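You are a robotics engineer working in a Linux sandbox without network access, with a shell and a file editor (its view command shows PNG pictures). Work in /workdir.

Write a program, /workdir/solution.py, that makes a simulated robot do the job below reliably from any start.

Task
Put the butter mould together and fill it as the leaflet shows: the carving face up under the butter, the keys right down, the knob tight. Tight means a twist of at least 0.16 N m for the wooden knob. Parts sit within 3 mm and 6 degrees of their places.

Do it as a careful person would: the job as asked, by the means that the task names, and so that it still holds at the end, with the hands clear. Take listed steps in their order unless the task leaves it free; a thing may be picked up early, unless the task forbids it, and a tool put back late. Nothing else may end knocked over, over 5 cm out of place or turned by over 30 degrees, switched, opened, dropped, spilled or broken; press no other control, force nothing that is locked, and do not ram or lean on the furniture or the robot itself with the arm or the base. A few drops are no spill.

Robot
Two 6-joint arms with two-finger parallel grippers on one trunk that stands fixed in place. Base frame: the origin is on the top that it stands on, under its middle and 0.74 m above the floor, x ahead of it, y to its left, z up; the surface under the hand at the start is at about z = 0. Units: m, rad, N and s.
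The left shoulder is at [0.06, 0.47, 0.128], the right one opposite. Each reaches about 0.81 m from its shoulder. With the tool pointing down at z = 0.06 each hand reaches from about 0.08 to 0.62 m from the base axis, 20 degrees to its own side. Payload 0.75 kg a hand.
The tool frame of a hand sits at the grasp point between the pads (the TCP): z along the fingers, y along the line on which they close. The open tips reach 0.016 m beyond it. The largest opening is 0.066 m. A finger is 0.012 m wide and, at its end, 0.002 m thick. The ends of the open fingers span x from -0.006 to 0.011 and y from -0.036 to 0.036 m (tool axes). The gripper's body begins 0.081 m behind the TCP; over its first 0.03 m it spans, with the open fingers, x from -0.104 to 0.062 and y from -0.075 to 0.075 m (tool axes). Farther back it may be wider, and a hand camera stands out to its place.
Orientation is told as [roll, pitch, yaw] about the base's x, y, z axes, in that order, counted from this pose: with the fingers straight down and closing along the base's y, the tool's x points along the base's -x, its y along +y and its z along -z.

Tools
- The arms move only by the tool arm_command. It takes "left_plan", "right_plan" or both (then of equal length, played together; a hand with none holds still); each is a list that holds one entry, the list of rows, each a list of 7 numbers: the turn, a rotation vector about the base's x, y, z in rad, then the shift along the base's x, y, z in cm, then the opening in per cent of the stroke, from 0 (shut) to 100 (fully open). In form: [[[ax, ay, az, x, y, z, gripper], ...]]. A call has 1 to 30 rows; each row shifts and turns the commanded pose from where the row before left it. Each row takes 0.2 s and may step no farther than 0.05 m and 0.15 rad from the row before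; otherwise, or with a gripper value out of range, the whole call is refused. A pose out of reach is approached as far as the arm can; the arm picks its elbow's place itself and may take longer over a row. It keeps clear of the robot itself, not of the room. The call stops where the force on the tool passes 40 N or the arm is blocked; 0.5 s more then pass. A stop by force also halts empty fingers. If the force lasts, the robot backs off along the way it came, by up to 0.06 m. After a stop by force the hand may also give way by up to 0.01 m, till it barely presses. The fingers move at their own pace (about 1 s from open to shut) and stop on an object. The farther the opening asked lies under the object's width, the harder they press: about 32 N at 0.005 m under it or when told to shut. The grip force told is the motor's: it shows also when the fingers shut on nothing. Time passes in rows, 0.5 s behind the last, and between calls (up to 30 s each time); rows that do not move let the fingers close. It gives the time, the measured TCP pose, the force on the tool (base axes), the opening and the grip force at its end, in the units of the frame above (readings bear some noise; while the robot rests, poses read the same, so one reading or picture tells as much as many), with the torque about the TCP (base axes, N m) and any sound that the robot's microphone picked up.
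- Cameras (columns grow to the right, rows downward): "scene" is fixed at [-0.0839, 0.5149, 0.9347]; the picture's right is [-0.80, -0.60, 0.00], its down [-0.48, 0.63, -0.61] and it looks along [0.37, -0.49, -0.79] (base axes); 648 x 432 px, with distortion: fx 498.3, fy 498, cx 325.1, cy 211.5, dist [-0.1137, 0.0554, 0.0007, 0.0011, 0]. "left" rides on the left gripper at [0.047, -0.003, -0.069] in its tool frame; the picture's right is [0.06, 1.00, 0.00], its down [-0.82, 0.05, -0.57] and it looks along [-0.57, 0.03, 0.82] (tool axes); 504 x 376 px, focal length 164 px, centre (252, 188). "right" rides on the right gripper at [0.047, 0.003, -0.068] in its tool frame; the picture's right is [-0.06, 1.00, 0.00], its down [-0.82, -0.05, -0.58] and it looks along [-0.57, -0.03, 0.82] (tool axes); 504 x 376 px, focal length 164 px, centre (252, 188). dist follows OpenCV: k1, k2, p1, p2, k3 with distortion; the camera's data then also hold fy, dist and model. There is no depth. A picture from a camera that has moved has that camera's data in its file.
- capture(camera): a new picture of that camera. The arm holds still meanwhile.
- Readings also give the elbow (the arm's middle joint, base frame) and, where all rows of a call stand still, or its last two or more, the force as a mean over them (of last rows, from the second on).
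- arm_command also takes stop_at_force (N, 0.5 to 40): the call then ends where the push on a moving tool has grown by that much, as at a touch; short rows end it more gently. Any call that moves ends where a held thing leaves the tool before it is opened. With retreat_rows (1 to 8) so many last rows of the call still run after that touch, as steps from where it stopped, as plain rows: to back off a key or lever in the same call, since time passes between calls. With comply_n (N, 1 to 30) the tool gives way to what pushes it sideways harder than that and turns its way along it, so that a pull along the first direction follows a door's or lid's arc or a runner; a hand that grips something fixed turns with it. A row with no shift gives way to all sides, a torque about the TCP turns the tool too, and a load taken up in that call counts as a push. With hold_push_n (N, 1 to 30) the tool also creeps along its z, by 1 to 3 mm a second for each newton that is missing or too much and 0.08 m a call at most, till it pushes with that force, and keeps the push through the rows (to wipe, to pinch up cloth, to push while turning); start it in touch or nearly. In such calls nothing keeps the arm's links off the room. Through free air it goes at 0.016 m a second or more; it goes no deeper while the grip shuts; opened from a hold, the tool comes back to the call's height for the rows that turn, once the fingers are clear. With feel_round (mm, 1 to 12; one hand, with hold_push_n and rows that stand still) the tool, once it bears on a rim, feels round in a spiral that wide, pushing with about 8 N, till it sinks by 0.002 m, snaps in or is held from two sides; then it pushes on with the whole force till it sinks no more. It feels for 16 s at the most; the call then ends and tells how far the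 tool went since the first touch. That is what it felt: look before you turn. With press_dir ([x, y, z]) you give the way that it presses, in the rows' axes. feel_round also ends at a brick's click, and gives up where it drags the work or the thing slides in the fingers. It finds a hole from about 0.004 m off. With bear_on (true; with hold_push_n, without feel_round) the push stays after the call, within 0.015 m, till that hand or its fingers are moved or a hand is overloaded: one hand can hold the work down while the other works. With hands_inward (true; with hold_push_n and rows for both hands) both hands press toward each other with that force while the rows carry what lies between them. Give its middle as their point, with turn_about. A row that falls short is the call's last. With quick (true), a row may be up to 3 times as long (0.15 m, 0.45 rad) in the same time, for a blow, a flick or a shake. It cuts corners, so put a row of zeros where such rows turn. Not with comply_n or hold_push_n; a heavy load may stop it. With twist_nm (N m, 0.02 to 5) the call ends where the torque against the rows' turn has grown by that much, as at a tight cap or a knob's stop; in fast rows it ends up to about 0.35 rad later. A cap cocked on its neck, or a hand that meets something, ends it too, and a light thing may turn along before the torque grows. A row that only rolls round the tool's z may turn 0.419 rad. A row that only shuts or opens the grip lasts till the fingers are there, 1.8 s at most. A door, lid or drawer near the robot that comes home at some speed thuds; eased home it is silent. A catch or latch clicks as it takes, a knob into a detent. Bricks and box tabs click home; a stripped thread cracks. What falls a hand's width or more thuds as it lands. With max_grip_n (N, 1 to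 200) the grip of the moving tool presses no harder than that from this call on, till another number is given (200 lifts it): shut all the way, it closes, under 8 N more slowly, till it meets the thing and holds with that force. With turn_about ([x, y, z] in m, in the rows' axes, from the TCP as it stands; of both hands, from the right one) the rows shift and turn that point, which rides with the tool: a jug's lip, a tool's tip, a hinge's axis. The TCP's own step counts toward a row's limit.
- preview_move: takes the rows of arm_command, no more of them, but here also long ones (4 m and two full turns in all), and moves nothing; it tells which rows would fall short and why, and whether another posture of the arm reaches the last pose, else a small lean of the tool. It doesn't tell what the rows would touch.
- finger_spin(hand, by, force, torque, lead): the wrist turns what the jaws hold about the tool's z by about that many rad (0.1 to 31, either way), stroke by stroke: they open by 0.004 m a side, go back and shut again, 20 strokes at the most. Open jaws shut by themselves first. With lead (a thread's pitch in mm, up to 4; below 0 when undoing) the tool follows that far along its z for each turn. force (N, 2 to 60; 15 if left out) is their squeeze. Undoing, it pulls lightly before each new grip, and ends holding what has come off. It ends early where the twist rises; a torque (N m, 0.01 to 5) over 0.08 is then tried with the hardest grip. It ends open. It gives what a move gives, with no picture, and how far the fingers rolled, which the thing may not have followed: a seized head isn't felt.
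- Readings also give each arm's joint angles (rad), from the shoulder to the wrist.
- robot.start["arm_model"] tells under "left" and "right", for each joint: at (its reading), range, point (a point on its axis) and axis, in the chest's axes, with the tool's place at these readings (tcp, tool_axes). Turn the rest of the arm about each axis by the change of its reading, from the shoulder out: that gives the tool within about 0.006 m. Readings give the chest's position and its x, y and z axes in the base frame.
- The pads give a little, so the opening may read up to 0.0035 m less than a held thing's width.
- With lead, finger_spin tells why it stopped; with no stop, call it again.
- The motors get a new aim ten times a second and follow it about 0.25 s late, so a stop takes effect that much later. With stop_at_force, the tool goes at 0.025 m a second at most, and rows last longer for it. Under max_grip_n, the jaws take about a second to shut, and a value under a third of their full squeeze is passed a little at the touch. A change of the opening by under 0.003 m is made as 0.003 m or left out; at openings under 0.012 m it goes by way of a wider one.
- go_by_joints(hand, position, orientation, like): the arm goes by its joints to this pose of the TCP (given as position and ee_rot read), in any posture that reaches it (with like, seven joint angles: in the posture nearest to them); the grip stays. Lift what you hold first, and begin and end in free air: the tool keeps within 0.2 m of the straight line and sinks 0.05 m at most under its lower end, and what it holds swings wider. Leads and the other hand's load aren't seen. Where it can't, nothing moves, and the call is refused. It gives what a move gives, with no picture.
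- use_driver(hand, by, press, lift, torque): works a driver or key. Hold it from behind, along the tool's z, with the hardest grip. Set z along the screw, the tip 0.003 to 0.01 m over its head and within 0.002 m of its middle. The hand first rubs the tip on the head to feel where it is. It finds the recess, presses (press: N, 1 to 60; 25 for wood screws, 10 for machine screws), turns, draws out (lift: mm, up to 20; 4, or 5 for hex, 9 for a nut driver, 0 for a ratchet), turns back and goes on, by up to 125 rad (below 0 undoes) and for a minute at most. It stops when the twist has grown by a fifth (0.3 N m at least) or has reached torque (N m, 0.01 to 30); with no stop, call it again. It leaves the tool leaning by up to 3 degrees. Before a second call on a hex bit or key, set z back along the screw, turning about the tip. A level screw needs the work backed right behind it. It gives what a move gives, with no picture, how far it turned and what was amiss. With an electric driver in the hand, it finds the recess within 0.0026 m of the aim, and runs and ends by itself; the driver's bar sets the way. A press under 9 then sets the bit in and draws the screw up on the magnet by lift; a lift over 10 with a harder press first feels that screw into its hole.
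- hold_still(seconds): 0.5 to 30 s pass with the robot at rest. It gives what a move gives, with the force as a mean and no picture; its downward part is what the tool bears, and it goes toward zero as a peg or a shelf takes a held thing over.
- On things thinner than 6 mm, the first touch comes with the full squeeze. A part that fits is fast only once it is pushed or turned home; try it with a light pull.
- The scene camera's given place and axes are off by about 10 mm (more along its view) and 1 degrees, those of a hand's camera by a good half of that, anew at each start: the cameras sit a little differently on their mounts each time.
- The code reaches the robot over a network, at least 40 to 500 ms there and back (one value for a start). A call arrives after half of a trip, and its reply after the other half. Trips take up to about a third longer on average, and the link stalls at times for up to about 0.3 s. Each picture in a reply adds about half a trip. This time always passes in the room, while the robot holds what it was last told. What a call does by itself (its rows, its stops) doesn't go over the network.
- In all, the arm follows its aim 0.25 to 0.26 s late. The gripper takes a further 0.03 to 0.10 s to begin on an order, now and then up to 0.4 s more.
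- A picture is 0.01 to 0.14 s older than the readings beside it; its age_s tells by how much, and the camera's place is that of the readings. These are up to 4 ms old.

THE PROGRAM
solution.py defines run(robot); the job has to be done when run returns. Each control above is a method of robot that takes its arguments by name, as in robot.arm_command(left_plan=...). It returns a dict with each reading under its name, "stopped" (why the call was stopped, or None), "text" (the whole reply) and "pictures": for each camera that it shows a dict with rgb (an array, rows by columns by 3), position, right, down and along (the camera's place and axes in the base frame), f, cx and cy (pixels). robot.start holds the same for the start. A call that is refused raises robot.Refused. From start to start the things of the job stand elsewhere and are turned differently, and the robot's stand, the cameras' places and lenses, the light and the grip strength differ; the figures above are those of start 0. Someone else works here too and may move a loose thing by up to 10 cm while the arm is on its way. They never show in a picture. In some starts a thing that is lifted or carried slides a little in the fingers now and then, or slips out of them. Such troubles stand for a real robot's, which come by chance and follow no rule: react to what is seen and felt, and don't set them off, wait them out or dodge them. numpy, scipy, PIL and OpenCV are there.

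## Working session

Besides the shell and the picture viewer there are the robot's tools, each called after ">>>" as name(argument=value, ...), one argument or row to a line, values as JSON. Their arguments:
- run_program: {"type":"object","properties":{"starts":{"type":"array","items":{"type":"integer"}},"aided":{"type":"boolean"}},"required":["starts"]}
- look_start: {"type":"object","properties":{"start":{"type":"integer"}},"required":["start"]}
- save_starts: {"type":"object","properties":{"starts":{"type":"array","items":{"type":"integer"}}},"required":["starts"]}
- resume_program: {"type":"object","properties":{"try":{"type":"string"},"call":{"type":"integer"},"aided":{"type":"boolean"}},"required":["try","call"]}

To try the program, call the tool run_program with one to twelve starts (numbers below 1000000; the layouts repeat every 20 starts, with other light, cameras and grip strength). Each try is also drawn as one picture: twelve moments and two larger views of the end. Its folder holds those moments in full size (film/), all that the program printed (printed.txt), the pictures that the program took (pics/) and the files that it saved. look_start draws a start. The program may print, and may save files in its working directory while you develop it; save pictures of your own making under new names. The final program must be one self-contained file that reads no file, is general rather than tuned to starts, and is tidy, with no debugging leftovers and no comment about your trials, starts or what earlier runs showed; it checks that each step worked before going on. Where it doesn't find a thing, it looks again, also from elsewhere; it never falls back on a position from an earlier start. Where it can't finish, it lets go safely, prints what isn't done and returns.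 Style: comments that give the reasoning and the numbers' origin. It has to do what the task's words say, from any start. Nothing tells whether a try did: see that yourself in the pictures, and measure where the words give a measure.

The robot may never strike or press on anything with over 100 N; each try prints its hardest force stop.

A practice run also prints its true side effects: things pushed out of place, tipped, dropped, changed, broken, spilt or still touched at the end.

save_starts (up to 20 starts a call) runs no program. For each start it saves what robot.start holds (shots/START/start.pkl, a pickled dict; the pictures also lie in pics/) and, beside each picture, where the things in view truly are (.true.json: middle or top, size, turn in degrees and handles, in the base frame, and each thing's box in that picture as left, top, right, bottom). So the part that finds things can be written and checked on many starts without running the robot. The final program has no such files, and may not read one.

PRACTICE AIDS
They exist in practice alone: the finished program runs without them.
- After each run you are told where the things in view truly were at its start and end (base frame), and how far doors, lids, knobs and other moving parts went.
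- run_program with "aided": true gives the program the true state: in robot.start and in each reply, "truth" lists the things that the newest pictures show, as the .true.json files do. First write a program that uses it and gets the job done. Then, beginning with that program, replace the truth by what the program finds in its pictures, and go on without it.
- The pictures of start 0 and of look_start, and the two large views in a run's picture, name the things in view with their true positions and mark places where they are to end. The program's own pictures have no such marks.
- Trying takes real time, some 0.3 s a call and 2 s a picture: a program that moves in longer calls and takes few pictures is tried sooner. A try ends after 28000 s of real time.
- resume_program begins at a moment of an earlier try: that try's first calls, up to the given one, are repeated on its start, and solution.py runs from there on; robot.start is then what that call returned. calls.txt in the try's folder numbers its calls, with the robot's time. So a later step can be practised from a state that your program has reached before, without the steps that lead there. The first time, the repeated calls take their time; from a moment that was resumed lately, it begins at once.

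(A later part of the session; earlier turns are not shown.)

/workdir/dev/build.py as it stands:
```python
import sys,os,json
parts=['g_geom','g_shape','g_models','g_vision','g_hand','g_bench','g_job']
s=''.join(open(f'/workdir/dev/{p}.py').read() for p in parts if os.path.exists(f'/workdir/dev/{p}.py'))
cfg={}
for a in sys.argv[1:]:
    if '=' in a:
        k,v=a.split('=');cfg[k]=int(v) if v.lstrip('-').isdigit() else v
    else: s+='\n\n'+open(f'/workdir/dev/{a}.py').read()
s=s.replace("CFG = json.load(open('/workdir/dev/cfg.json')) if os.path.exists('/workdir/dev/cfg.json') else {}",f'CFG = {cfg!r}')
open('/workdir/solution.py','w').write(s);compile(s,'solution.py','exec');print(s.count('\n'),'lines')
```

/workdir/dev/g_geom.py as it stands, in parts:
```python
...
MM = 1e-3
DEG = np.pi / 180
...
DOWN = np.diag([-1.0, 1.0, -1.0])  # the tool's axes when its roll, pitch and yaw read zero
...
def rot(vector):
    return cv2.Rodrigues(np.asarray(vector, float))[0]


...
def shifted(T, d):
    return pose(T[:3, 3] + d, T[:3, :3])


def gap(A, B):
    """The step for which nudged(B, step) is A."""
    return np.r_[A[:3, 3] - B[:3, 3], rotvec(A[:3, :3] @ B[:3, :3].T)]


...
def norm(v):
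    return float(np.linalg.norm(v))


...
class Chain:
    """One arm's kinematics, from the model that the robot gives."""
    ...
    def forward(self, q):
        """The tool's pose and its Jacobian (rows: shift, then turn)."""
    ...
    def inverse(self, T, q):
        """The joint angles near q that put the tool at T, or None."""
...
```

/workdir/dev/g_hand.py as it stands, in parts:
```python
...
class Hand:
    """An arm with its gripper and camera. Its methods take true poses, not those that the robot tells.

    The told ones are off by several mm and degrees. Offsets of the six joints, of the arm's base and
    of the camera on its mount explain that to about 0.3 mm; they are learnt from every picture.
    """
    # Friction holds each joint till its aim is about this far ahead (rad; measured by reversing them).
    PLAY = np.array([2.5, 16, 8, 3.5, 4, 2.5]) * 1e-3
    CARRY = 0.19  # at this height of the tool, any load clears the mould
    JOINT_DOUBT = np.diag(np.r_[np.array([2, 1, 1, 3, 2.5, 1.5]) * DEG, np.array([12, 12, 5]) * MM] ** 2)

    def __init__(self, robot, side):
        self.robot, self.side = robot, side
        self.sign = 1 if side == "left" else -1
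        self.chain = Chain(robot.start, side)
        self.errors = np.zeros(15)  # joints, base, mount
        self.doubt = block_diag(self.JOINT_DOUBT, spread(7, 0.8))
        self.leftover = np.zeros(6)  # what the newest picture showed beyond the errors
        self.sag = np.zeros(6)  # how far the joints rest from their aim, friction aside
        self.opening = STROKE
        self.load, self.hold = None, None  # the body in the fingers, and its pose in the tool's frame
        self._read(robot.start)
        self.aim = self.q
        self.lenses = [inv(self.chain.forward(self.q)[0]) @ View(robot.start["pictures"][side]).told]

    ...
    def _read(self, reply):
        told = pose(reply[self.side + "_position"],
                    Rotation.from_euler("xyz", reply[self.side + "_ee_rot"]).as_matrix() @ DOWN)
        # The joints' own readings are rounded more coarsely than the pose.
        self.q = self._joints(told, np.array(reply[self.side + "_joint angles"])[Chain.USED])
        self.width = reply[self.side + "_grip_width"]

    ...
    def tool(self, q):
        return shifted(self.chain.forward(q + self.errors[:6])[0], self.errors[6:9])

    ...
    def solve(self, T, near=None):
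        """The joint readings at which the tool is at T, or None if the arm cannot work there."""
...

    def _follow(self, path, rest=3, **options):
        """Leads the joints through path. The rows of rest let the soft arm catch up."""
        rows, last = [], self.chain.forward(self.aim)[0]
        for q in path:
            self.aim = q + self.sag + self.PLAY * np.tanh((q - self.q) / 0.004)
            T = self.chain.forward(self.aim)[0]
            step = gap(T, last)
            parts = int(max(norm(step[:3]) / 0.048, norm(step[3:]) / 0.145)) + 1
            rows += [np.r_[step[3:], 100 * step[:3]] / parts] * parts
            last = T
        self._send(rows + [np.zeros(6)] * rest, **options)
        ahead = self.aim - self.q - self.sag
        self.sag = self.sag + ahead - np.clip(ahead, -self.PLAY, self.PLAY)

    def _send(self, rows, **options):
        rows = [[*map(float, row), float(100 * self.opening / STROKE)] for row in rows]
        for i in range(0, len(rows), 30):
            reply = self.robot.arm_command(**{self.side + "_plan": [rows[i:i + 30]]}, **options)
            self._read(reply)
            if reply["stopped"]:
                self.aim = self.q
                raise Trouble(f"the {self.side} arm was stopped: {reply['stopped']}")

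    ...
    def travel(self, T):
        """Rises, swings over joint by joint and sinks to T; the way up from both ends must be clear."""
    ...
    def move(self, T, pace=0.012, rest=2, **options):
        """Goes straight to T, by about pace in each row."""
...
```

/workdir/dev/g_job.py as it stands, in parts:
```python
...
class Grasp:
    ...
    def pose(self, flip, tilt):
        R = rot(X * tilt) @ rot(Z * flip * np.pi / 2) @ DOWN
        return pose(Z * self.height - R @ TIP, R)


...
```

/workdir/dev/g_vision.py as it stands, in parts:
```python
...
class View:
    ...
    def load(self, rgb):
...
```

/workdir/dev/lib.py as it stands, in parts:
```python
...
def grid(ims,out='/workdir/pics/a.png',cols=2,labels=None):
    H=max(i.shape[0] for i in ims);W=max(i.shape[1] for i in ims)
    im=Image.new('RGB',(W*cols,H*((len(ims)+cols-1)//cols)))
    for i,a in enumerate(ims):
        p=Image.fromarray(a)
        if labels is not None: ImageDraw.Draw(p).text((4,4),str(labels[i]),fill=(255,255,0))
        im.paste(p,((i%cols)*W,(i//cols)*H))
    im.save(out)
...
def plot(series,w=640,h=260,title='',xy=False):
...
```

View /workdir/start0/pics/000_scene.png

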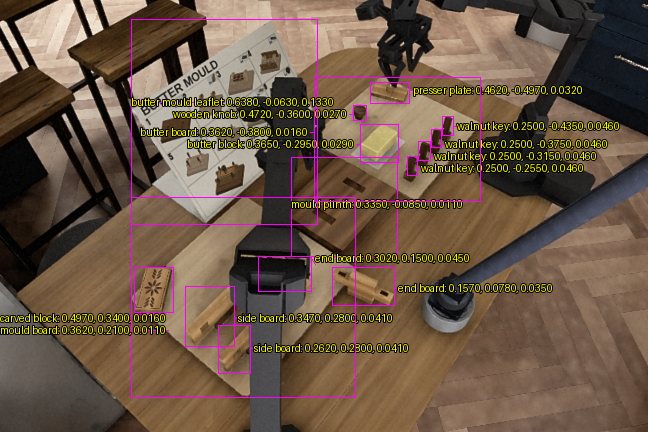

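```bash
cd /workdir && cat > dev/t12.py <<'EOF'
exec(open('/workdir/dev/lib.py').read())
rows=[]
for s in (1,2,15):
    log,start=pickle.load(open(f'/workdir/runs/018_start{s}/log.pkl','rb'))
    for i in range(0,len(log),4):
        E=log[i:i+4];ch=Chain(start,E[0]['side'])
        d=np.array([e['aim']-e['q'] for e in E]);sg=np.array([e['sg'] for e in E])
        sag=d.mean(0);play=(d*sg).mean(0);T,J=ch.forward(E[0]['aim'])
        rows.append((s,E[0]['side'],E[0]['aim'],sag,play,J,T,ch))
np.set_printoptions(precision=1)
for s,side,q,sag,play,J,T,ch in rows[:16]+rows[32:40]:
    w=T[:3,3]-0.2*T[:3,2]
    print(s,side[0],'q',np.round(q,2).tolist(),'Jz',(J[2]*1000).round(),'sag',sag*1000,'play',play*1000)
print(rows[0][7].point*1000, rows[0][7].axis, rows[0][7].at, rows[0][7].tool[:3,3]*1000)
EOF
python3 dev/t12.py
```

```text
1 l q [0.0, -0.5, 2.31, -0.0, 1.34, -0.0] Jz [   0. -200. -292.   -0.    0.    0.] sag [ -1.7 -11.2  -4.3  -0.7  -1.3  -4.8] play [ 4.  11.3  6.1  1.7  5.6  4.4]
1 l q [0.61, -0.17, 2.05, 0.24, 1.12, -1.05] Jz [  -0. -323. -316.   40.  -26.   -0.] sag [ -0.2 -14.7  -4.    1.8  -4.1  -0.7] play [ 0.2 16.2  8.8  3.8  3.7 -1.8]
1 l q [0.41, 0.25, 1.53, -0.0, 1.36, -0.64] Jz [  -0. -425. -293.   -0.   -0.    0.] sag [ -1.  -24.5  -1.4   1.8  -3.5  -1.9] play [ 1.6 19.6  6.6  1.4  6.1  3.5]
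1 l q [0.95, 0.42, 1.29, 0.1, 1.29, -0.64] Jz [  -0. -502. -325.   20.  -28.   -0.] sag [ -1.4 -24.7  -6.9  -1.    1.5   0.7] play [ 2.8 18.7  8.1  0.9  0.6  3.2]
1 l q [1.01, 0.59, 1.06, 0.25, 1.13, -0.63] Jz [  -0. -587. -371.   45.  -68.   -0.] sag [  2.6 -24.1 -11.2  -0.2  -0.    3.6] play [ 1.2 23.8  8.8  3.5  3.4  2.3]
1 l q [1.05, 0.76, 0.83, 0.38, 0.99, -0.64] Jz [  -0. -657. -407.   61.  -99.   -0.] sag [  3.  -25.1 -12.5  -0.2  -0.5   6.1] play [-0.2 25.   6.3  5.5  3.6  0.4]
1 l q [0.93, 0.39, 1.42, 0.38, 0.94, 2.34] Jz [  -0. -541. -372.   58.  -69.    0.] sag [  3.7 -25.9  -5.    2.1  -3.8   2.9] play [ 3.8 19.4  2.4  1.8  7.   5. ]
1 l q [1.16, 0.01, 1.86, 0.0, 1.27, 1.16] Jz [  -0. -349. -287.    0.    0.    0.] sag [  2.7 -13.6 -10.1   0.5  -0.4   2. ] play [-0.2 18.9  9.5  3.7  2.6 -0.8]
1 r q [-0.0, -0.5, 2.31, -0.0, 1.34, -0.0] Jz [   0. -200. -292.    0.   -0.   -0.] sag [-0.4 -9.4 -3.8 -1.  -3.   2.1] play [5.1 8.9 9.6 2.6 4.2 3.3]
1 r q [0.61, -0.17, 2.05, 0.24, 1.12, -1.05] Jz [   0. -323. -316.   40.  -26.    0.] sag [  2.5 -14.1  -5.8   0.7  -1.2   4.2] play [2.  9.8 7.1 2.7 6.1 2. ]
1 r q [0.41, 0.25, 1.53, -0.0, 1.36, -0.64] Jz [   0. -425. -293.    0.    0.   -0.] sag [  1.7 -22.9  -3.   -0.7  -2.2   0.6] play [ 0.4 14.2  6.3  3.4  7.3  1.6]
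1 r q [0.95, 0.42, 1.29, 0.1, 1.29, -0.64] Jz [   0. -502. -325.   20.  -28.    0.] sag [  4.2 -23.9  -4.4  -1.4   0.9   6.1] play [ 2.2 16.3  3.5  3.2  7.   1.6]
1 r q [1.01, 0.59, 1.06, 0.25, 1.13, -0.63] Jz [   0. -587. -370.   45.  -68.    0.] sag [  2.9 -28.6  -5.8   0.5  -1.9   3.6] play [ 1.6 18.8  7.4  4.   1.9  1.7]
1 r q [1.05, 0.76, 0.83, 0.38, 0.99, -0.64] Jz [   0. -657. -407.   61.  -99.    0.] sag [  1.7 -33.3   0.9   1.8  -6.4  -0.3] play [ 2.8 21.1  5.4  1.9  3.8  1.4]
1 r q [0.93, 0.39, 1.42, 0.38, 0.94, 2.34] Jz [   0. -541. -372.   58.  -69.   -0.] sag [  5.6 -27.1   0.7   0.3  -8.9   4.6] play [ 2.3 16.   4.2  1.5  6.8  0.4]
1 r q [1.16, 0.01, 1.86, 0.0, 1.27, 1.16] Jz [   0. -349. -287.    0.   -0.   -0.] sag [  4.7 -15.   -6.2  -1.2  -1.5   3.8] play [ 2.2 13.4  7.2  3.8  7.  -0.6]
15 l q [0.0, -0.5, 2.31, 0.0, 1.34, -0.0] Jz [  -0. -200. -292.    0.    0.   -0.] sag [-1.  -9.6 -3.2  0.6 -1.4  1.9] play [ 1.2 15.2  8.2  2.1  5.2  2.8]
15 l q [0.61, -0.17, 2.05, 0.24, 1.12, -1.05] Jz [  -0. -323. -315.   40.  -26.    0.] sag [  2.1 -15.3  -3.3   1.6  -4.5   1.4] play [ 1.9 11.8  2.6  4.7  6.2  3.9]
15 l q [0.41, 0.25, 1.53, -0.0, 1.36, -0.64] Jz [  -0. -425. -293.   -0.    0.   -0.] sag [  0.8 -23.1  -1.7  -0.6  -4.2   1.4] play [ 1.2 16.1  8.   3.5  5.   1.7]
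15 l q [0.95, 0.42, 1.29, 0.1, 1.29, -0.64] Jz [  -0. -502. -325.   20.  -28.    0.] sag [  2.  -24.7  -2.4   2.1  -4.    1.8] play [ 2.  17.7  7.5  3.5  5.2  4. ]
15 l q [1.01, 0.59, 1.06, 0.25, 1.13, -0.63] Jz [  -0. -587. -370.   45.  -68.    0.] sag [  1.5 -31.4   4.6   0.3  -5.4   0.3] play [ 1.2 21.6  3.8  3.3  5.3  3.8]
15 l q [1.05, 0.76, 0.83, 0.38, 0.99, -0.64] Jz [  -0. -657. -406.   61.  -99.    0.] sag [  1.5 -31.7  -1.3   1.5  -5.1   3.2] play [ 0.8 24.7  3.1  4.   5.2  0.2]
15 l q [0.93, 0.39, 1.42, 0.38, 0.94, 2.34] Jz [  -0. -541. -372.   58.  -69.   -0.] sag [  1.5 -25.6  -3.    0.4  -2.6   1.9] play [ 2.  20.4  7.9  3.3  3.4  2.6]
15 l q [1.16, 0.01, 1.86, 0.0, 1.27, 1.16] Jz [  -0. -349. -287.    0.   -0.   -0.] sag [  3.9 -18.5  -3.5  -1.1  -2.8   4.9] play [ 2.4 15.4  2.2  2.4  8.8  3. ]
[[ 60.  470.   80.1]
 [ 60.  470.  128.1]
 [138.5 372.8 407.3]
 [263.4 218.2 430.2]
 [325.8 140.9 441.7]
 [324.9 141.8 336.9]] [[ 0.   0.  -1. ]
 [ 0.8  0.6  0. ]
 [ 0.8  0.6  0. ]
 [-0.6  0.8 -0.1]
 [ 0.8  0.6 -0. ]
 [ 0.  -0.   1. ]] [0.9 0.2 1.2 0.  1.7 0.9] [324.2 142.7 241.9]
```

```bash
cd /workdir && ls runs/016_start1 runs/017_start1 runs/012_start1 runs/011_start1; python3 - <<'EOF'
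import pickle
for r in ('016_start1','017_start1'):
    P=pickle.load(open(f'/workdir/runs/{r}/log.pkl','rb'))
    L=P[0] if isinstance(P,tuple) else P
    print(r,type(P),len(L),L[0] if isinstance(L,list) else L.keys())
EOF
cat runs/015_start1/log.txt | cut -c1-220 | tail -62
```

```text
runs/011_start1:
calls.txt
film
film.png
log.pkl
pics
printed.txt
solution.py

runs/012_start1:
calls.txt
film
film.png
log.pkl
pics
printed.txt
solution.py

runs/016_start1:
calls.txt
film
film.png
log.pkl
pics
printed.txt
solution.py

runs/017_start1:
calls.txt
film
film.png
log.pkl
pics
printed.txt
solution.py
016_start1 <class 'tuple'> 241 {'tag': 'c', 'aim': array([ 1.02513622,  0.59736522,  1.02224403,  0.171024  ,  1.18880493,
       -0.58073376]), 'q': array([ 1.01843128,  0.62709017,  1.01162674,  0.19026727,  1.21145003,
       -0.59230044]), 'F': [7.1, -9.9, 1.4], 'M': [0.22, 0.09, -0.03], 't': 16.8, 'j': [1.018, 0.628, 0.0, 1.009, 0.19, 1.213, -0.592]}
017_start1 <class 'tuple'> 210 {'tag': '0', 'step': array([0., 0., 0., 0., 0., 0.]), 'q': array([ 1.01598226,  0.6258931 ,  1.01863025,  0.19555409,  1.20761072,
       -0.59470139]), 'F': [1.8, -3.5, -3.5], 'M': [-0.17, -0.07, 0.03], 't': 16.6, 'j': [1.016, 0.627, 0.0, 1.016, 0.197, 1.21, -0.593], 'p': [0.335, -0.0427, 0.1264], 'r': [-0.005, -0.347, -1.566], 'text': "t: 16.6\nleft_position: [0.335, -0.0427, 0.1264]\nleft_ee_rot: [-0.005, -0.347, -1.566]\nleft_contact_force: [1.8, -3.5, -3.5]\nleft_mean force: [1.88, -2.98, -3.55]\nleft_wrist_torque: [-0.17, -0.07, 0.03]\nleft_grip_width: 0.066\nleft_grasp_force: 0.0\nleft_joint angles: [1.016, 0.627, 0.0, 1.016, 0.197, 1.21, -0.593]\nleft_elbow: [0.178, 0.279, 0.3358]\nright_position: [0.2582, -0.4721, 0.2265]\nright_ee_rot: [0.017, -0.003, -0.002]\nright_contact_force: [2.4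, 0.6, 1.2]\nright_mean force: [3.09, 0.21, 1.22]\nright_wrist_torque: [-0.05, 0.07, -0.03]\nright_grip_width: 0.066\nright_grasp_force: 0.1\nright_joint angles: [-0.028, -0.538, 0.0, 2.075, 0.017, 1.6, -0.028]\nright_elbow: [-0.042, -0.4668, 0.416]\nleft joints allow a turn about the tool's z of: [2.443, -3.665]\nchest position: [0.0, -0.0001, 0.1281]\nchest axes: [[1.0, 0.0, 0.0], [0.0, 1.0, 0.0], [0.0, 0.0, 1.0]]"}
[81 217s] look#24 0.73 left [-0.02 -0.31  0.34 -2.28 -0.06  0.71]
      load 0.81 at [ -0.75 -57.33   0.39] [ 2.29 -0.1  -0.19] tips [-0.03  0.06 57.56] [-16.96  -0.09   0.13]
[82 220s] grip 0.0651 -> 0.0651 0.1
[83 222s] move l [-0.08 -0.36 13.93] [-1.4  -1.    0.22] q2 0.88 F [0.9, -3.7, -3.5] 
[84 222s] look#25 0.75 left [0.11 0.95 0.1  2.08 0.15 0.64]
      end board 0.34 at [ -1.29 -59.03   0.88] [ 0.42 -0.04 -0.03]
[84 222s] ===== 2 near end board
[84 222s] plan left end board 0.11 0 z [ 0.   -0.17 -0.98] x [-0.    0.98 -0.17]
[84 222s] plan left end board 0.11 0 z [ 0.   -0.17 -0.98] x [-0.    0.98 -0.17]
[85 228s] travel l [ -0.85  -3.08 -22.99] [1.9  2.32 0.2 ] q2 1.86 F [0.2, -1.3, 5.0] 
[86 228s] look#26 0.76 left [-0.25  0.12  0.11 -1.24  0.01  0.52]
      end board 0.83 at [-33.14 165.21 -11.89] [-0.02 -0.19  0.16]
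[87 232s] move l [ 1.27 -0.02  0.51] [0.09 0.17 0.27] q2 1.93 F [0.4, 0.6, 3.6] 
[88 232s] look#27 0.71 left [-0.09  0.13 -0.22 -1.18 -0.46  0.09]
      end board 0.83 at [-33.31 165.08 -12.13] [ 0.13 -0.15  0.04]
[89 234s]    _step l [ 1.05 -1.12  1.96] [-0.38 -0.44  0.22] q2 1.93 F [-5.7, 5.0, -0.1] 
[90 236s]    _step l [-0.97  0.3   1.67] [-0.13  0.12 -0.15] q2 1.92 F [2.3, -1.7, -1.7] 
[90 236s] trim l [-0.97  0.3   1.67] [-0.13  0.12 -0.15] q2 1.92 F [2.3, -1.7, -1.7] True
[91 238s] move l [1.1  0.1  2.36] [ 0.04 -0.28  0.14] q2 1.96 F [-0.6, 0.4, 3.8] 
[92 239s]    _step l [-0.67 -0.66  2.33] [-0.33 -0.01 -0.19] q2 1.95 F [-0.7, 1.0, -3.7] 
[93 241s]    _step l [-0.47 -0.14  1.93] [-0.23 -0.    0.03] q2 1.95 F [2.4, -1.4, -3.0] 
[94 242s]    _step l [-0.49  0.08  1.51] [-0.23  0.11  0.07] q2 1.95 F [1.3, -1.5, -2.4] 
[95 243s]    _step l [-0.43  0.42  1.14] [ 0.16 -0.17  0.01] q2 1.95 F [3.1, -3.2, -1.7] 
[95 243s] trim l [-0.43  0.42  1.14] [ 0.16 -0.17  0.01] q2 1.95 F [3.1, -3.2, -1.7] True
[96 246s] grip 0 -> 0.0551 25.8
[97 248s] move l [-1.11  0.21  3.54] [-0.22 -0.11 -0.24] q2 1.89 F [0.4, -0.2, -5.9] 
[98 248s] look#28 0.71 left [-0.26  0.11 -0.07 -0.21 -1.72  0.31]
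      load 0.80 at [-32.24 164.57  19.61] [-0.13  0.17  0.28] tips [ 0.01 -0.23 57.04] [-9.65 -0.2   0.01]
[99 254s] travel l [ 0.72  1.78 -3.25] [ 0.29  0.21 -0.26] q2 1.43 F [-0.8, 1.8, 1.2] 
[100 254s] look#29 0.71 left [ 0.19 -1.68 -0.42  9.32 -3.41 -0.07]
      load 0.79 at [-0.19 56.08 19.7 ] [ 0.33 -0.43  0.12] tips [ 0.05 -0.32 56.97] [-9.78 -0.17  0.13]
[101 257s] move l [1.77 0.18 3.47] [-0.13  0.01 -0.  ] q2 1.48 F [0.2, -1.5, 3.1] 
[102 258s]    _step l [ 1.46 -0.55  2.6 ] [-0.14 -0.15  0.02] q2 1.48 F [-1.4, 0.0, -1.6] 
[103 260s]    _step l [ 0.38 -0.32  1.59] [-0.03 -0.09  0.01] q2 1.48 F [-4.0, 4.8, -3.4] 
[104 261s]    _step l [ 0.18 -0.22  1.19] [-0.03 -0.09  0.01] q2 1.48 F [-1.9, 1.4, -2.8] 
[104 261s] trim l [ 0.18 -0.22  1.19] [-0.03 -0.09  0.01] q2 1.48 F [-1.9, 1.4, -2.8] True
[105 261s] look#30 0.74 left [ 0.1   0.21  0.09 -2.08 -3.17 -0.74]
      load 0.83 at [ 0.11 60.52  3.25] [0.22 0.03 0.  ] tips [-0.07  0.21 57.13] [-10.67  -0.19   0.07]
[106 263s]    _step l [-0.88 -0.07  0.71] [ 0.12  0.14 -0.02] q2 1.48 F [1.2, -2.3, 0.1] 
[107 265s]    _step l [-0.35 -0.93  0.73] [-0.    0.03  0.05] q2 1.48 F [-2.0, 2.7, -2.5] 
[108 266s]    _step l [-0.45 -0.83  0.63] [-0.    0.03  0.05] q2 1.48 F [0.2, 0.4, 0.0] 
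[109 268s]    _step l [-0.45 -0.73  0.53] [0.   0.03 0.05] q2 1.48 F [-2.9, 2.8, -1.7] 
[110 269s]    _step l [-0.3  -0.62  0.44] [ 0.01 -0.09 -0.16] q2 1.48 F [0.9, -0.4, -0.6] 
[111 270s]    _step l [-0.2  -0.52  0.54] [ 0.01 -0.09 -0.16] q2 1.48 F [-0.2, 0.5, -0.1] 
[112 272s]    _step l [-0.1  -0.52  0.54] [ 0.01 -0.09 -0.16] q2 1.48 F [-0.5, 1.5, -1.0] 
[113 273s]    _step l [-0.1  -0.52  0.54] [ 0.01 -0.09 -0.16] q2 1.48 F [-1.0, -0.1, -0.2] 
[113 273s] trim l [-0.1  -0.52  0.54] [ 0.01 -0.09 -0.16] q2 1.48 F [-1.0, -0.1, -0.2] False
[114 274s]    _step l [-0.34 -0.1  -1.12] [ 0.18  0.02 -0.17] q2 1.49 F [1.3, -2.5, 1.6] 
[115 276s]    _step l [-0.44 -0.1  -1.3 ] [ 0.18  0.03 -0.05] q2 1.49 F [0.0, -0.2, 2.0] 
[116 277s]    _step l [-0.54 -0.1  -1.7 ] [ 0.17  0.03 -0.05] q2 1.49 F [0.4, -0.7, 1.6] 
[117 279s]    _step l [-0.54 -0.3  -1.6 ] [ 0.18  0.02 -0.17] q2 1.49 F [0.9, -0.4, 1.6] 
[118 280s]    _step l [-0.64 -0.09 -1.6 ] [ 0.18  0.02 -0.16] q2 1.49 F [1.3, -1.3, 3.4] 
[119 282s]    _step l [-0.54 -0.19 -1.6 ] [ 0.18  0.02 -0.16] q2 1.49 F [-0.6, -0.5, 1.8] 
[120 283s]    _step l [-0.54 -0.09 -1.7 ] [ 0.18  0.02 -0.16] q2 1.49 F [0.4, -0.4, 1.9] 
[121 284s]    _step l [-0.54  0.15 -1.41] [ 0.29  0.02 -0.16] q2 1.49 F [1.0, -1.0, 2.8] 
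[121 284s] feed l [-0.54  0.15 -9.48] [ 0.29  0.02 -0.16] q2 1.49 F [1.0, -1.0, 2.8] 0.009484952729566412
[122 284s] look#31 0.74 left [ 0.22  0.4   0.12 -5.88 -1.56 -0.59]
      load 0.82 at [ 0.56 58.76 -1.31] [-0.64 -0.05  0.19] tips [-0.05  0.11 57.08] [-10.54  -0.11   0.09]
[123 287s] grip 0.0651 -> 0.0651 0.0
[124 289s] move l [-0.95  0.55  4.72] [-0.25 -0.67 -0.3 ] q2 1.42 F [-0.4, -0.4, -4.7] 
[125 289s] look#32 0.73 left [ 0.2   0.15  0.26 -1.36  0.11 -1.15]
      end board 0.84 at [ 0.25 58.87 -7.16] [ 0.11 -0.13  0.15]
```

```bash
cd /workdir && cat > dev/x_id.py <<'EOF'
import pickle
def run(robot):
    H=Hand(robot,'left'),Hand(robot,'right');log=[]
    for h in H:
        p=[0.26,h.sign*0.47,0.22];r=robot.go_by_joints(hand=h.side,position=p,orientation=[0,0,0]);h._read(r);h.aim=h.chain.inverse(pose(p,DOWN),h.q);h.PLAY=np.zeros(6)
    def raw(h,path,rest=1):
        h.sag=np.zeros(6);h._follow(path,rest);h.sag=np.zeros(6)
    h=H[0]
    T=pose([.335,-.03,.14],rot(X*-20*DEG)@rot(Z*-90*DEG)@DOWN);h.travel(shifted(T,0.03*Z));q0=h.solve(T)
    raw(h,[q0]);mid=q0.copy()
    for j,(st,n) in enumerate([(1,8),(3,14),(1.5,12),(1,12),(1,14),(1,8)]):
        a=mid.copy();raw(h,[a])
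        for d in [1]*n+[-1]*(2*n)+[1]*n:
            a=a.copy();a[j]+=d*st*1e-3;raw(h,[a],rest=0);log.append((j,a,h.q.copy()))
    h.sag=np.zeros(6);h.travel(pose([0.26,h.sign*0.47,0.22],DOWN))
    pickle.dump((log,robot.start),open('log.pkl','wb'))
EOF
python3 dev/build.py x_id
```

```text
1078 lines
```

>>> run_program(
  starts=[1],
  aided=true,
)

```text
start 1: the program ran to its end; ended at 354 s after 283 calls; force stops 0; side effects: none; picture: runs/019_start1/film.png
truly, at the start (base frame, m): mould plinth middle [0.335, 0.015, 0.011], turned -90.0 degrees; end board middle [0.302, 0.25, 0.045], turned -90.0 degrees; side board middle [0.262, 0.38, 0.041], turned -90.0 degrees; end board middle [0.302, 0.18, 0.045], turned -90.0 degrees; side board middle [0.347, 0.38, 0.041], turned -90.0 degrees; walnut key middle [0.25, -0.155, 0.046], turned -90.0 degrees; walnut key middle [0.25, -0.215, 0.046], turned -90.0 degrees; walnut key middle [0.25, -0.275, 0.046], turned -90.0 degrees; walnut key middle [0.25, -0.335, 0.046], turned -90.0 degrees; carved block middle [0.453, 0.277, 0.016], turned 24.0 degrees; butter block middle [0.365, -0.195, 0.029], turned -90.0 degrees; presser plate middle [0.334, -0.331, 0.032], turned -70.0 degrees; wooden knob middle [0.472, -0.26, 0.027], turned -90.0 degrees; butter board middle [0.362, -0.28, 0.016], turned -90.0 degrees; mould board middle [0.362, 0.31, 0.011], turned -90.0 degrees; butter mould leaflet middle [0.636, 0.022, 0.133], turned -90.0 degrees
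truly, at the end (base frame, m): mould plinth middle [0.335, 0.015, 0.011], turned -90.0 degrees; end board middle [0.302, 0.25, 0.045], turned -90.0 degrees; side board middle [0.262, 0.38, 0.041], turned -90.0 degrees; end board middle [0.302, 0.18, 0.045], turned -90.0 degrees; side board middle [0.347, 0.38, 0.041], turned -90.0 degrees; walnut key middle [0.25, -0.155, 0.046], turned -90.0 degrees; walnut key middle [0.25, -0.215, 0.046], turned -90.0 degrees; walnut key middle [0.25, -0.275, 0.046], turned -90.0 degrees; walnut key middle [0.25, -0.335, 0.046], turned -90.0 degrees; carved block middle [0.453, 0.277, 0.016], turned 24.0 degrees; butter block middle [0.365, -0.195, 0.029], turned -90.0 degrees; presser plate middle [0.334, -0.331, 0.032], turned -70.0 degrees; wooden knob middle [0.472, -0.26, 0.027], turned -90.0 degrees; mould board middle [0.362, 0.31, 0.011], turned -90.0 degrees; butter board middle [0.362, -0.28, 0.016], turned -90.0 degrees
```

```bash
cd /workdir && cat > dev/t12.py <<'EOF'
exec(open('/workdir/dev/lib.py').read())
log,start=pickle.load(open(f'/workdir/runs/019_start1/log.pkl','rb'))
ims=[]
for j in range(6):
    A=np.array([e[1] for e in log if e[0]==j]);Q=np.array([e[2] for e in log if e[0]==j]);a0=A.mean(0)
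    ims.append(plot([((A[:,j]-a0[j])*1000,(Q[:,j]-a0[j])*1000)],500,260,f'joint {j} q vs aim',xy=True))
    ims.append(plot([(Q[:,k]-Q[0,k])*1000 for k in range(6)],500,260,f'all r b g o p k'))
grid(ims,cols=4)
EOF
python3 dev/t12.py
```

```text
(no output)
```

View /workdir/pics/a.png

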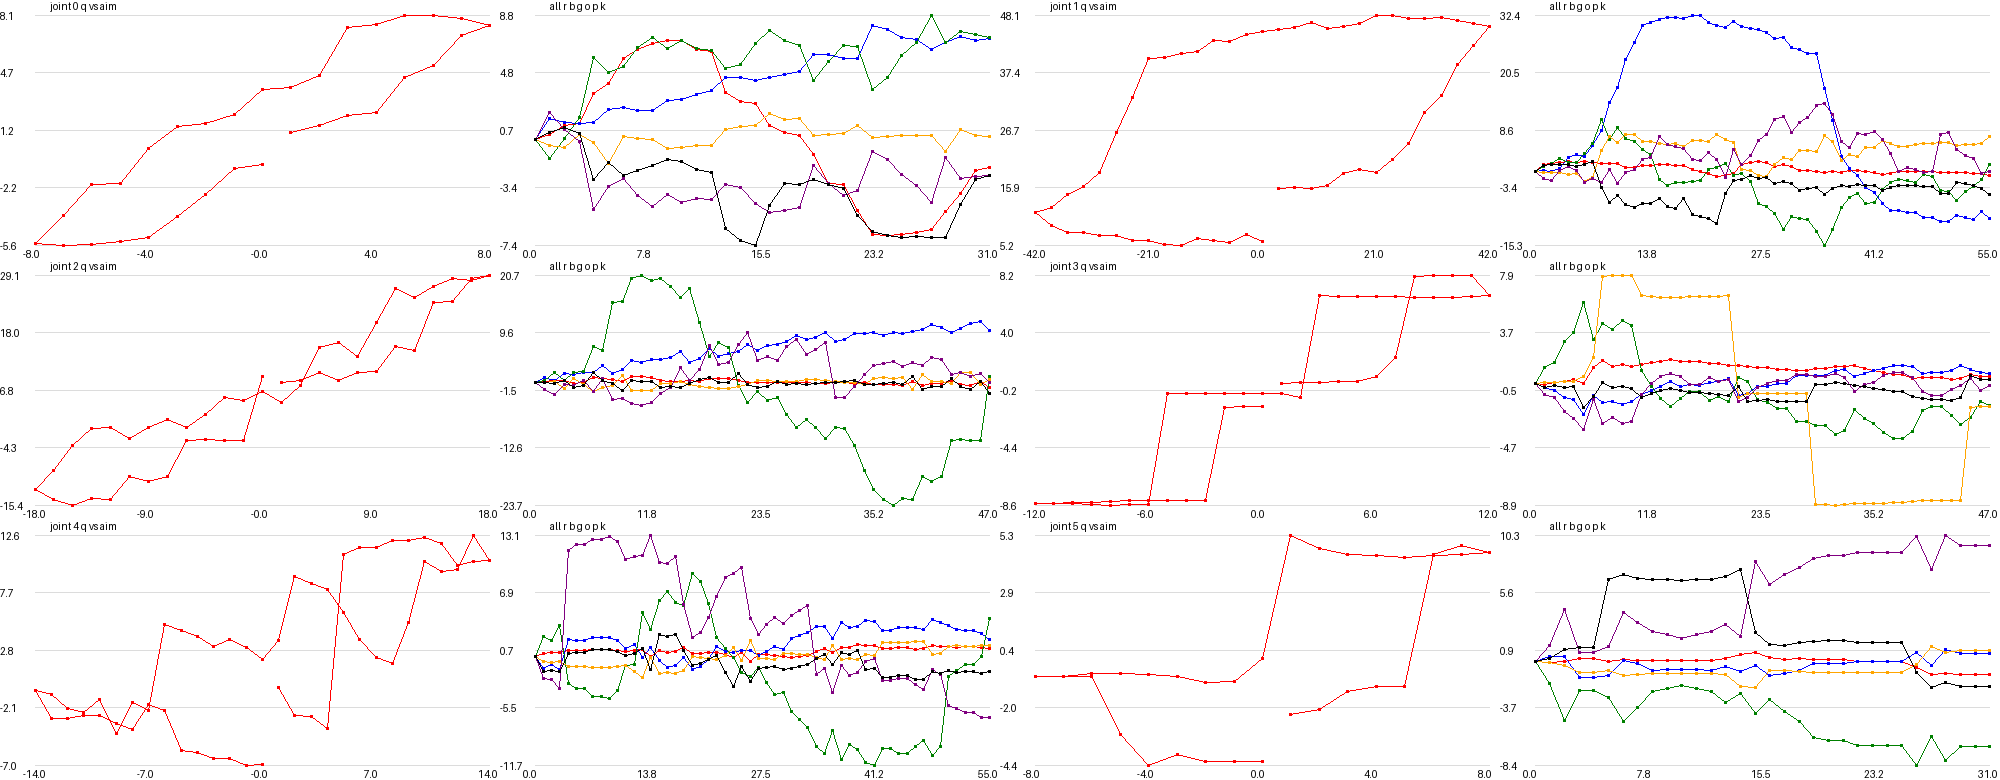

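```bash
cd /workdir && cat > dev/t12.py <<'EOF'
exec(open('/workdir/dev/lib.py').read())
log,start=pickle.load(open(f'/workdir/runs/017_start1/log.pkl','rb'))[:2]
ch=Chain(start,'left');J=np.array([e['j'] for e in log])[:,Chain.USED];P=np.array([e['p'] for e in log]);Q=np.array([e['q'] for e in log])
for k in range(6): print(k,np.unique(J[:,k])[:22].round(3).tolist())
u=2*np.pi/4096
Jq=J.copy()
for k in range(6):
    ph=np.angle(np.exp(2j*np.pi*J[:,k]/u).mean());off=ph/2/np.pi*u;Jq[:,k]=np.round((J[:,k]-off)/u)*u+off;print(k,abs(np.exp(2j*np.pi*J[:,k]/u).mean()).round(2),off*1000)
F=np.array([ch.forward(q)[0][:3,3] for q in Jq]);print('p-FK',((P-F)*1000).mean(0),((P-F)*1000).std(0))
print('q-j',((Q-Jq)*1000).std(0))
tags=[e['tag'] for e in log];print(''.join(t[0] for t in tags))
S=np.cumsum([e['step'] for e in log],0)
ims=[plot([(Jq[:,k]-Jq[0,k])*1000,(Q[:,k]-Q[0,k])*1000],1000,220,f'j{k}') for k in range(6)]+[plot([(P[:,k]-P[0,k])*1000,(F[:,k]-F[0,k])*1000],1000,220,f'p{k}') for k in range(3)]+[plot([S[:,k] for k in range(6)],1000,220,'cmd')]
grid(ims,cols=2)
EOF
python3 dev/t12.py
```

```text
0 [1.011, 1.012, 1.014, 1.016, 1.018]
1 [0.583, 0.585, 0.586, 0.588, 0.59, 0.592, 0.593, 0.595, 0.597, 0.599, 0.6, 0.602, 0.604, 0.606, 0.607, 0.609, 0.611, 0.613, 0.614, 0.616, 0.618, 0.62]
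2 [1.012, 1.014, 1.016, 1.018, 1.019, 1.021, 1.023, 1.025, 1.026, 1.028, 1.03, 1.031, 1.033, 1.035, 1.037, 1.038, 1.04, 1.042, 1.044, 1.045, 1.047, 1.049]
3 [0.176, 0.178, 0.18, 0.188, 0.19, 0.195, 0.197]
4 [1.196, 1.197, 1.199, 1.201, 1.203, 1.204, 1.206, 1.208, 1.21, 1.211, 1.213, 1.215, 1.216, 1.218, 1.223, 1.225, 1.227, 1.229, 1.23, 1.232, 1.234, 1.236]
5 [-0.599, -0.597, -0.595, -0.593, -0.592, -0.59, -0.588]
0 0.51 0.5113460453827132
1 0.32 0.1487778996022377
2 0.31 -0.40813314218723395
3 0.37 0.20494293899729263
4 0.17 -0.7669013761146168
5 0.34 0.6091590449370905
p-FK [-0.13  0.13 -0.05] [0.38 0.24 0.41]
q-j [0.68 0.95 1.26 0.96 1.23 0.94]
00000000000000000000eeeeeeeeeeeeeeeeeeeeeeeeeeeeeeyyyyyyyyyyyyyyyyyyyyyyyyyyyyyyyyyyyyyyyyyyyyyyyyyyyyyyyyyyyyrrrrrrrrrrrrrrrrrrrrrrrrrrrrrrrrrrrrrrrraaaaaaaaaaaaaaaaaaaaaaaaaaaaaaaaaaaaaaaaaaaaaaaaaaaaaaaaaaaa
```

View /workdir/pics/a.png

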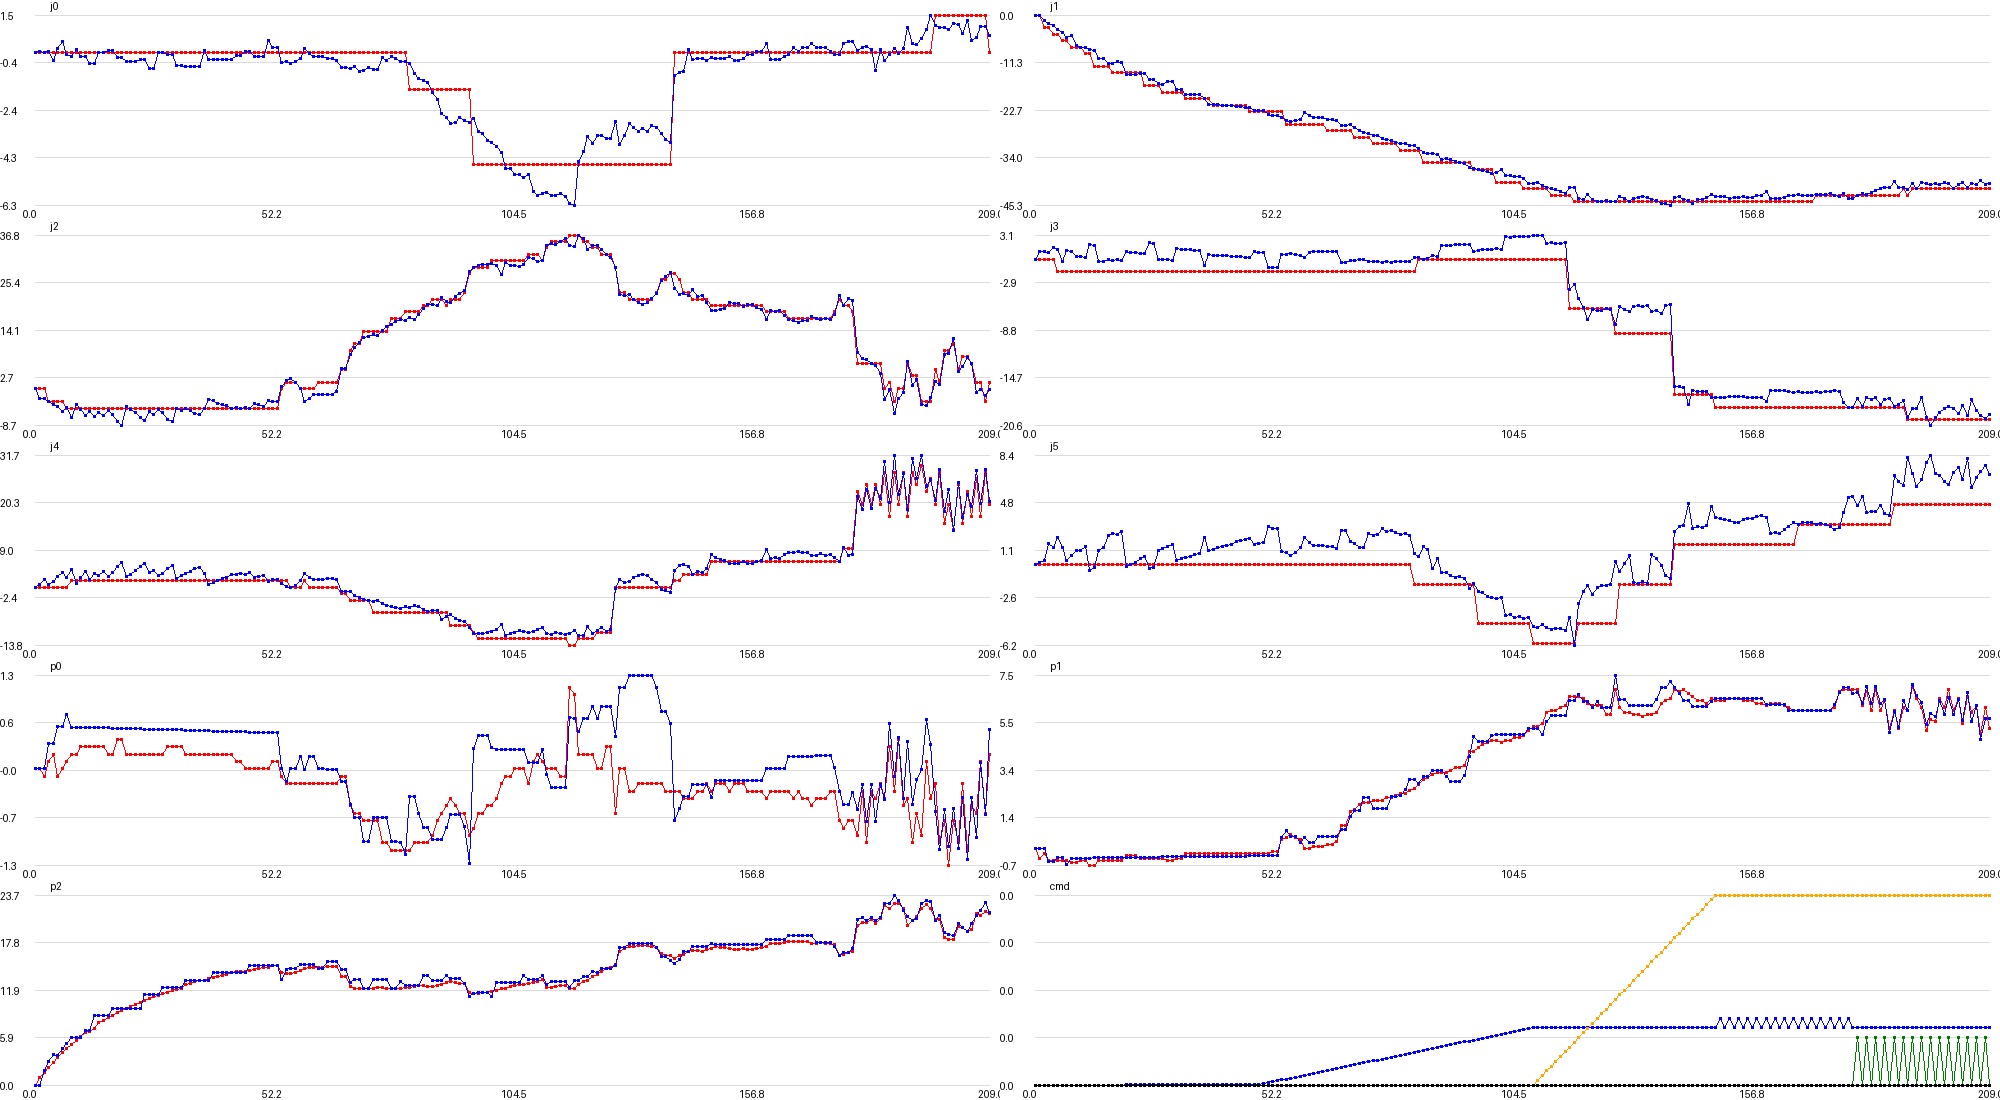

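```bash
cd /workdir && python3 - <<'EOF'
import re
s=open('dev/g_hand.py').read()
s=s.replace('''    # Friction holds each joint till its aim is about this far ahead (rad; measured by reversing them).
    PLAY = np.array([2.5, 16, 8, 3.5, 4, 2.5]) * 1e-3
''','')
s=s.replace('''        self.sag = np.zeros(6)  # how far the joints rest from their aim, friction aside
''','')
a=s.index('    def _follow(');b=s.index('    def _send(')
s=s[:a]+'''    def _lead(self, q, way):
        """How far the joints' aims must be ahead for them to get to q, moving that way (-1 to 1).

        Weight makes them sag and friction holds them back, the shoulder the more the farther the arm
        reaches out. The numbers (mrad) come from driving each joint to and fro in eight postures.
        """
        reach = -self.chain.forward(q)[1][2, 1]
        sag = np.array([2, -48 * reach, -4.5, 0.5, -3, 2])
        play = np.array([2, 5 + 27 * reach, 6.5, 3, 5, 2]) * self.K
        return (sag + play * way) * 1e-3

    K = 1
    def _follow(self, path, rest=3, **options):
        """Leads the joints through path. The rows of rest let the soft arm catch up."""
        rows, last, behind = [], self.chain.forward(self.aim)[0], self.q
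        for q in path:
            way = np.clip((q - behind) / 0.004, -1, 1)
            behind = q - 0.004 * way
            self.aim = q + self._lead(q, way)
            T = self.chain.forward(self.aim)[0]
            step = gap(T, last)
            parts = int(max(norm(step[:3]) / 0.048, norm(step[3:]) / 0.145)) + 1
            rows += [np.r_[step[3:], 100 * step[:3]] / parts] * parts
            last = T
        self._send(rows + [np.zeros(6)] * rest, **options)

    def sync(self):
        """Gives the arm an aim outright, in free air: rows only add to its aim, which it never tells."""
        self.aim = self.q + self._lead(self.q, 0)
        T = self.chain.forward(self.aim)[0]
        turn = Rotation.from_matrix(T[:3, :3] @ DOWN).as_euler("xyz")
        self._read(self.robot.go_by_joints(hand=self.side, position=T[:3, 3].tolist(), orientation=turn.tolist(),
                                           like=np.insert(self.aim, 2, 0).tolist()))

'''+s[b:]
open('dev/g_hand.py','w').write(s)
EOF
cat > dev/x_id.py <<'EOF'
import pickle
np.set_printoptions(linewidth=200,suppress=True,precision=2)
def run(robot):
    H=Hand(robot,'left'),Hand(robot,'right');log=[];rng=np.random.default_rng(1)
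    for h in H: h.sync();h.travel(pose([0.26,h.sign*0.47,0.22],DOWN))
    h=H[0];foot=pose([0,0,0.074])
    for y,tilt in ((.07,10),(-.1,35)):
      for name,K,lift,pace in (('full',1,8,.004),('sh+el',np.array([0,1,1,0,0,0]),8,.004),('sh',np.array([0,1,0,0,0,0]),8,.004),('full slow',1,8,.0015),('full 15',1,15,.004)):
        h.K=K;T=pose([.335,y,.14]+rng.normal(0,.004,3),rot(X*-tilt*DEG)@rot(Z*-90*DEG)@DOWN);h.travel(shifted(T,0.02*Z));bias=np.zeros(3);M=[]
        for i in range(9):
            h.move(shifted(T,bias+lift*MM*Z),pace=.006,rest=1);h.move(shifted(T,bias),pace=pace,rest=2)
            m=(T@foot)[:3,3]-(h.T@foot)[:3,3];M.append(m/MM);bias=bias+0.7*m
        M=np.array(M);log.append((y,name,M));print(y,name,'first',M[0],'rms',np.sqrt((M[2:]**2).mean(0)))
    h.travel(pose([0.26,h.sign*0.47,0.22],DOWN))
    pickle.dump((log,robot.start),open('log.pkl','wb'))
EOF
python3 dev/build.py x_id
```

```text
1094 lines
```

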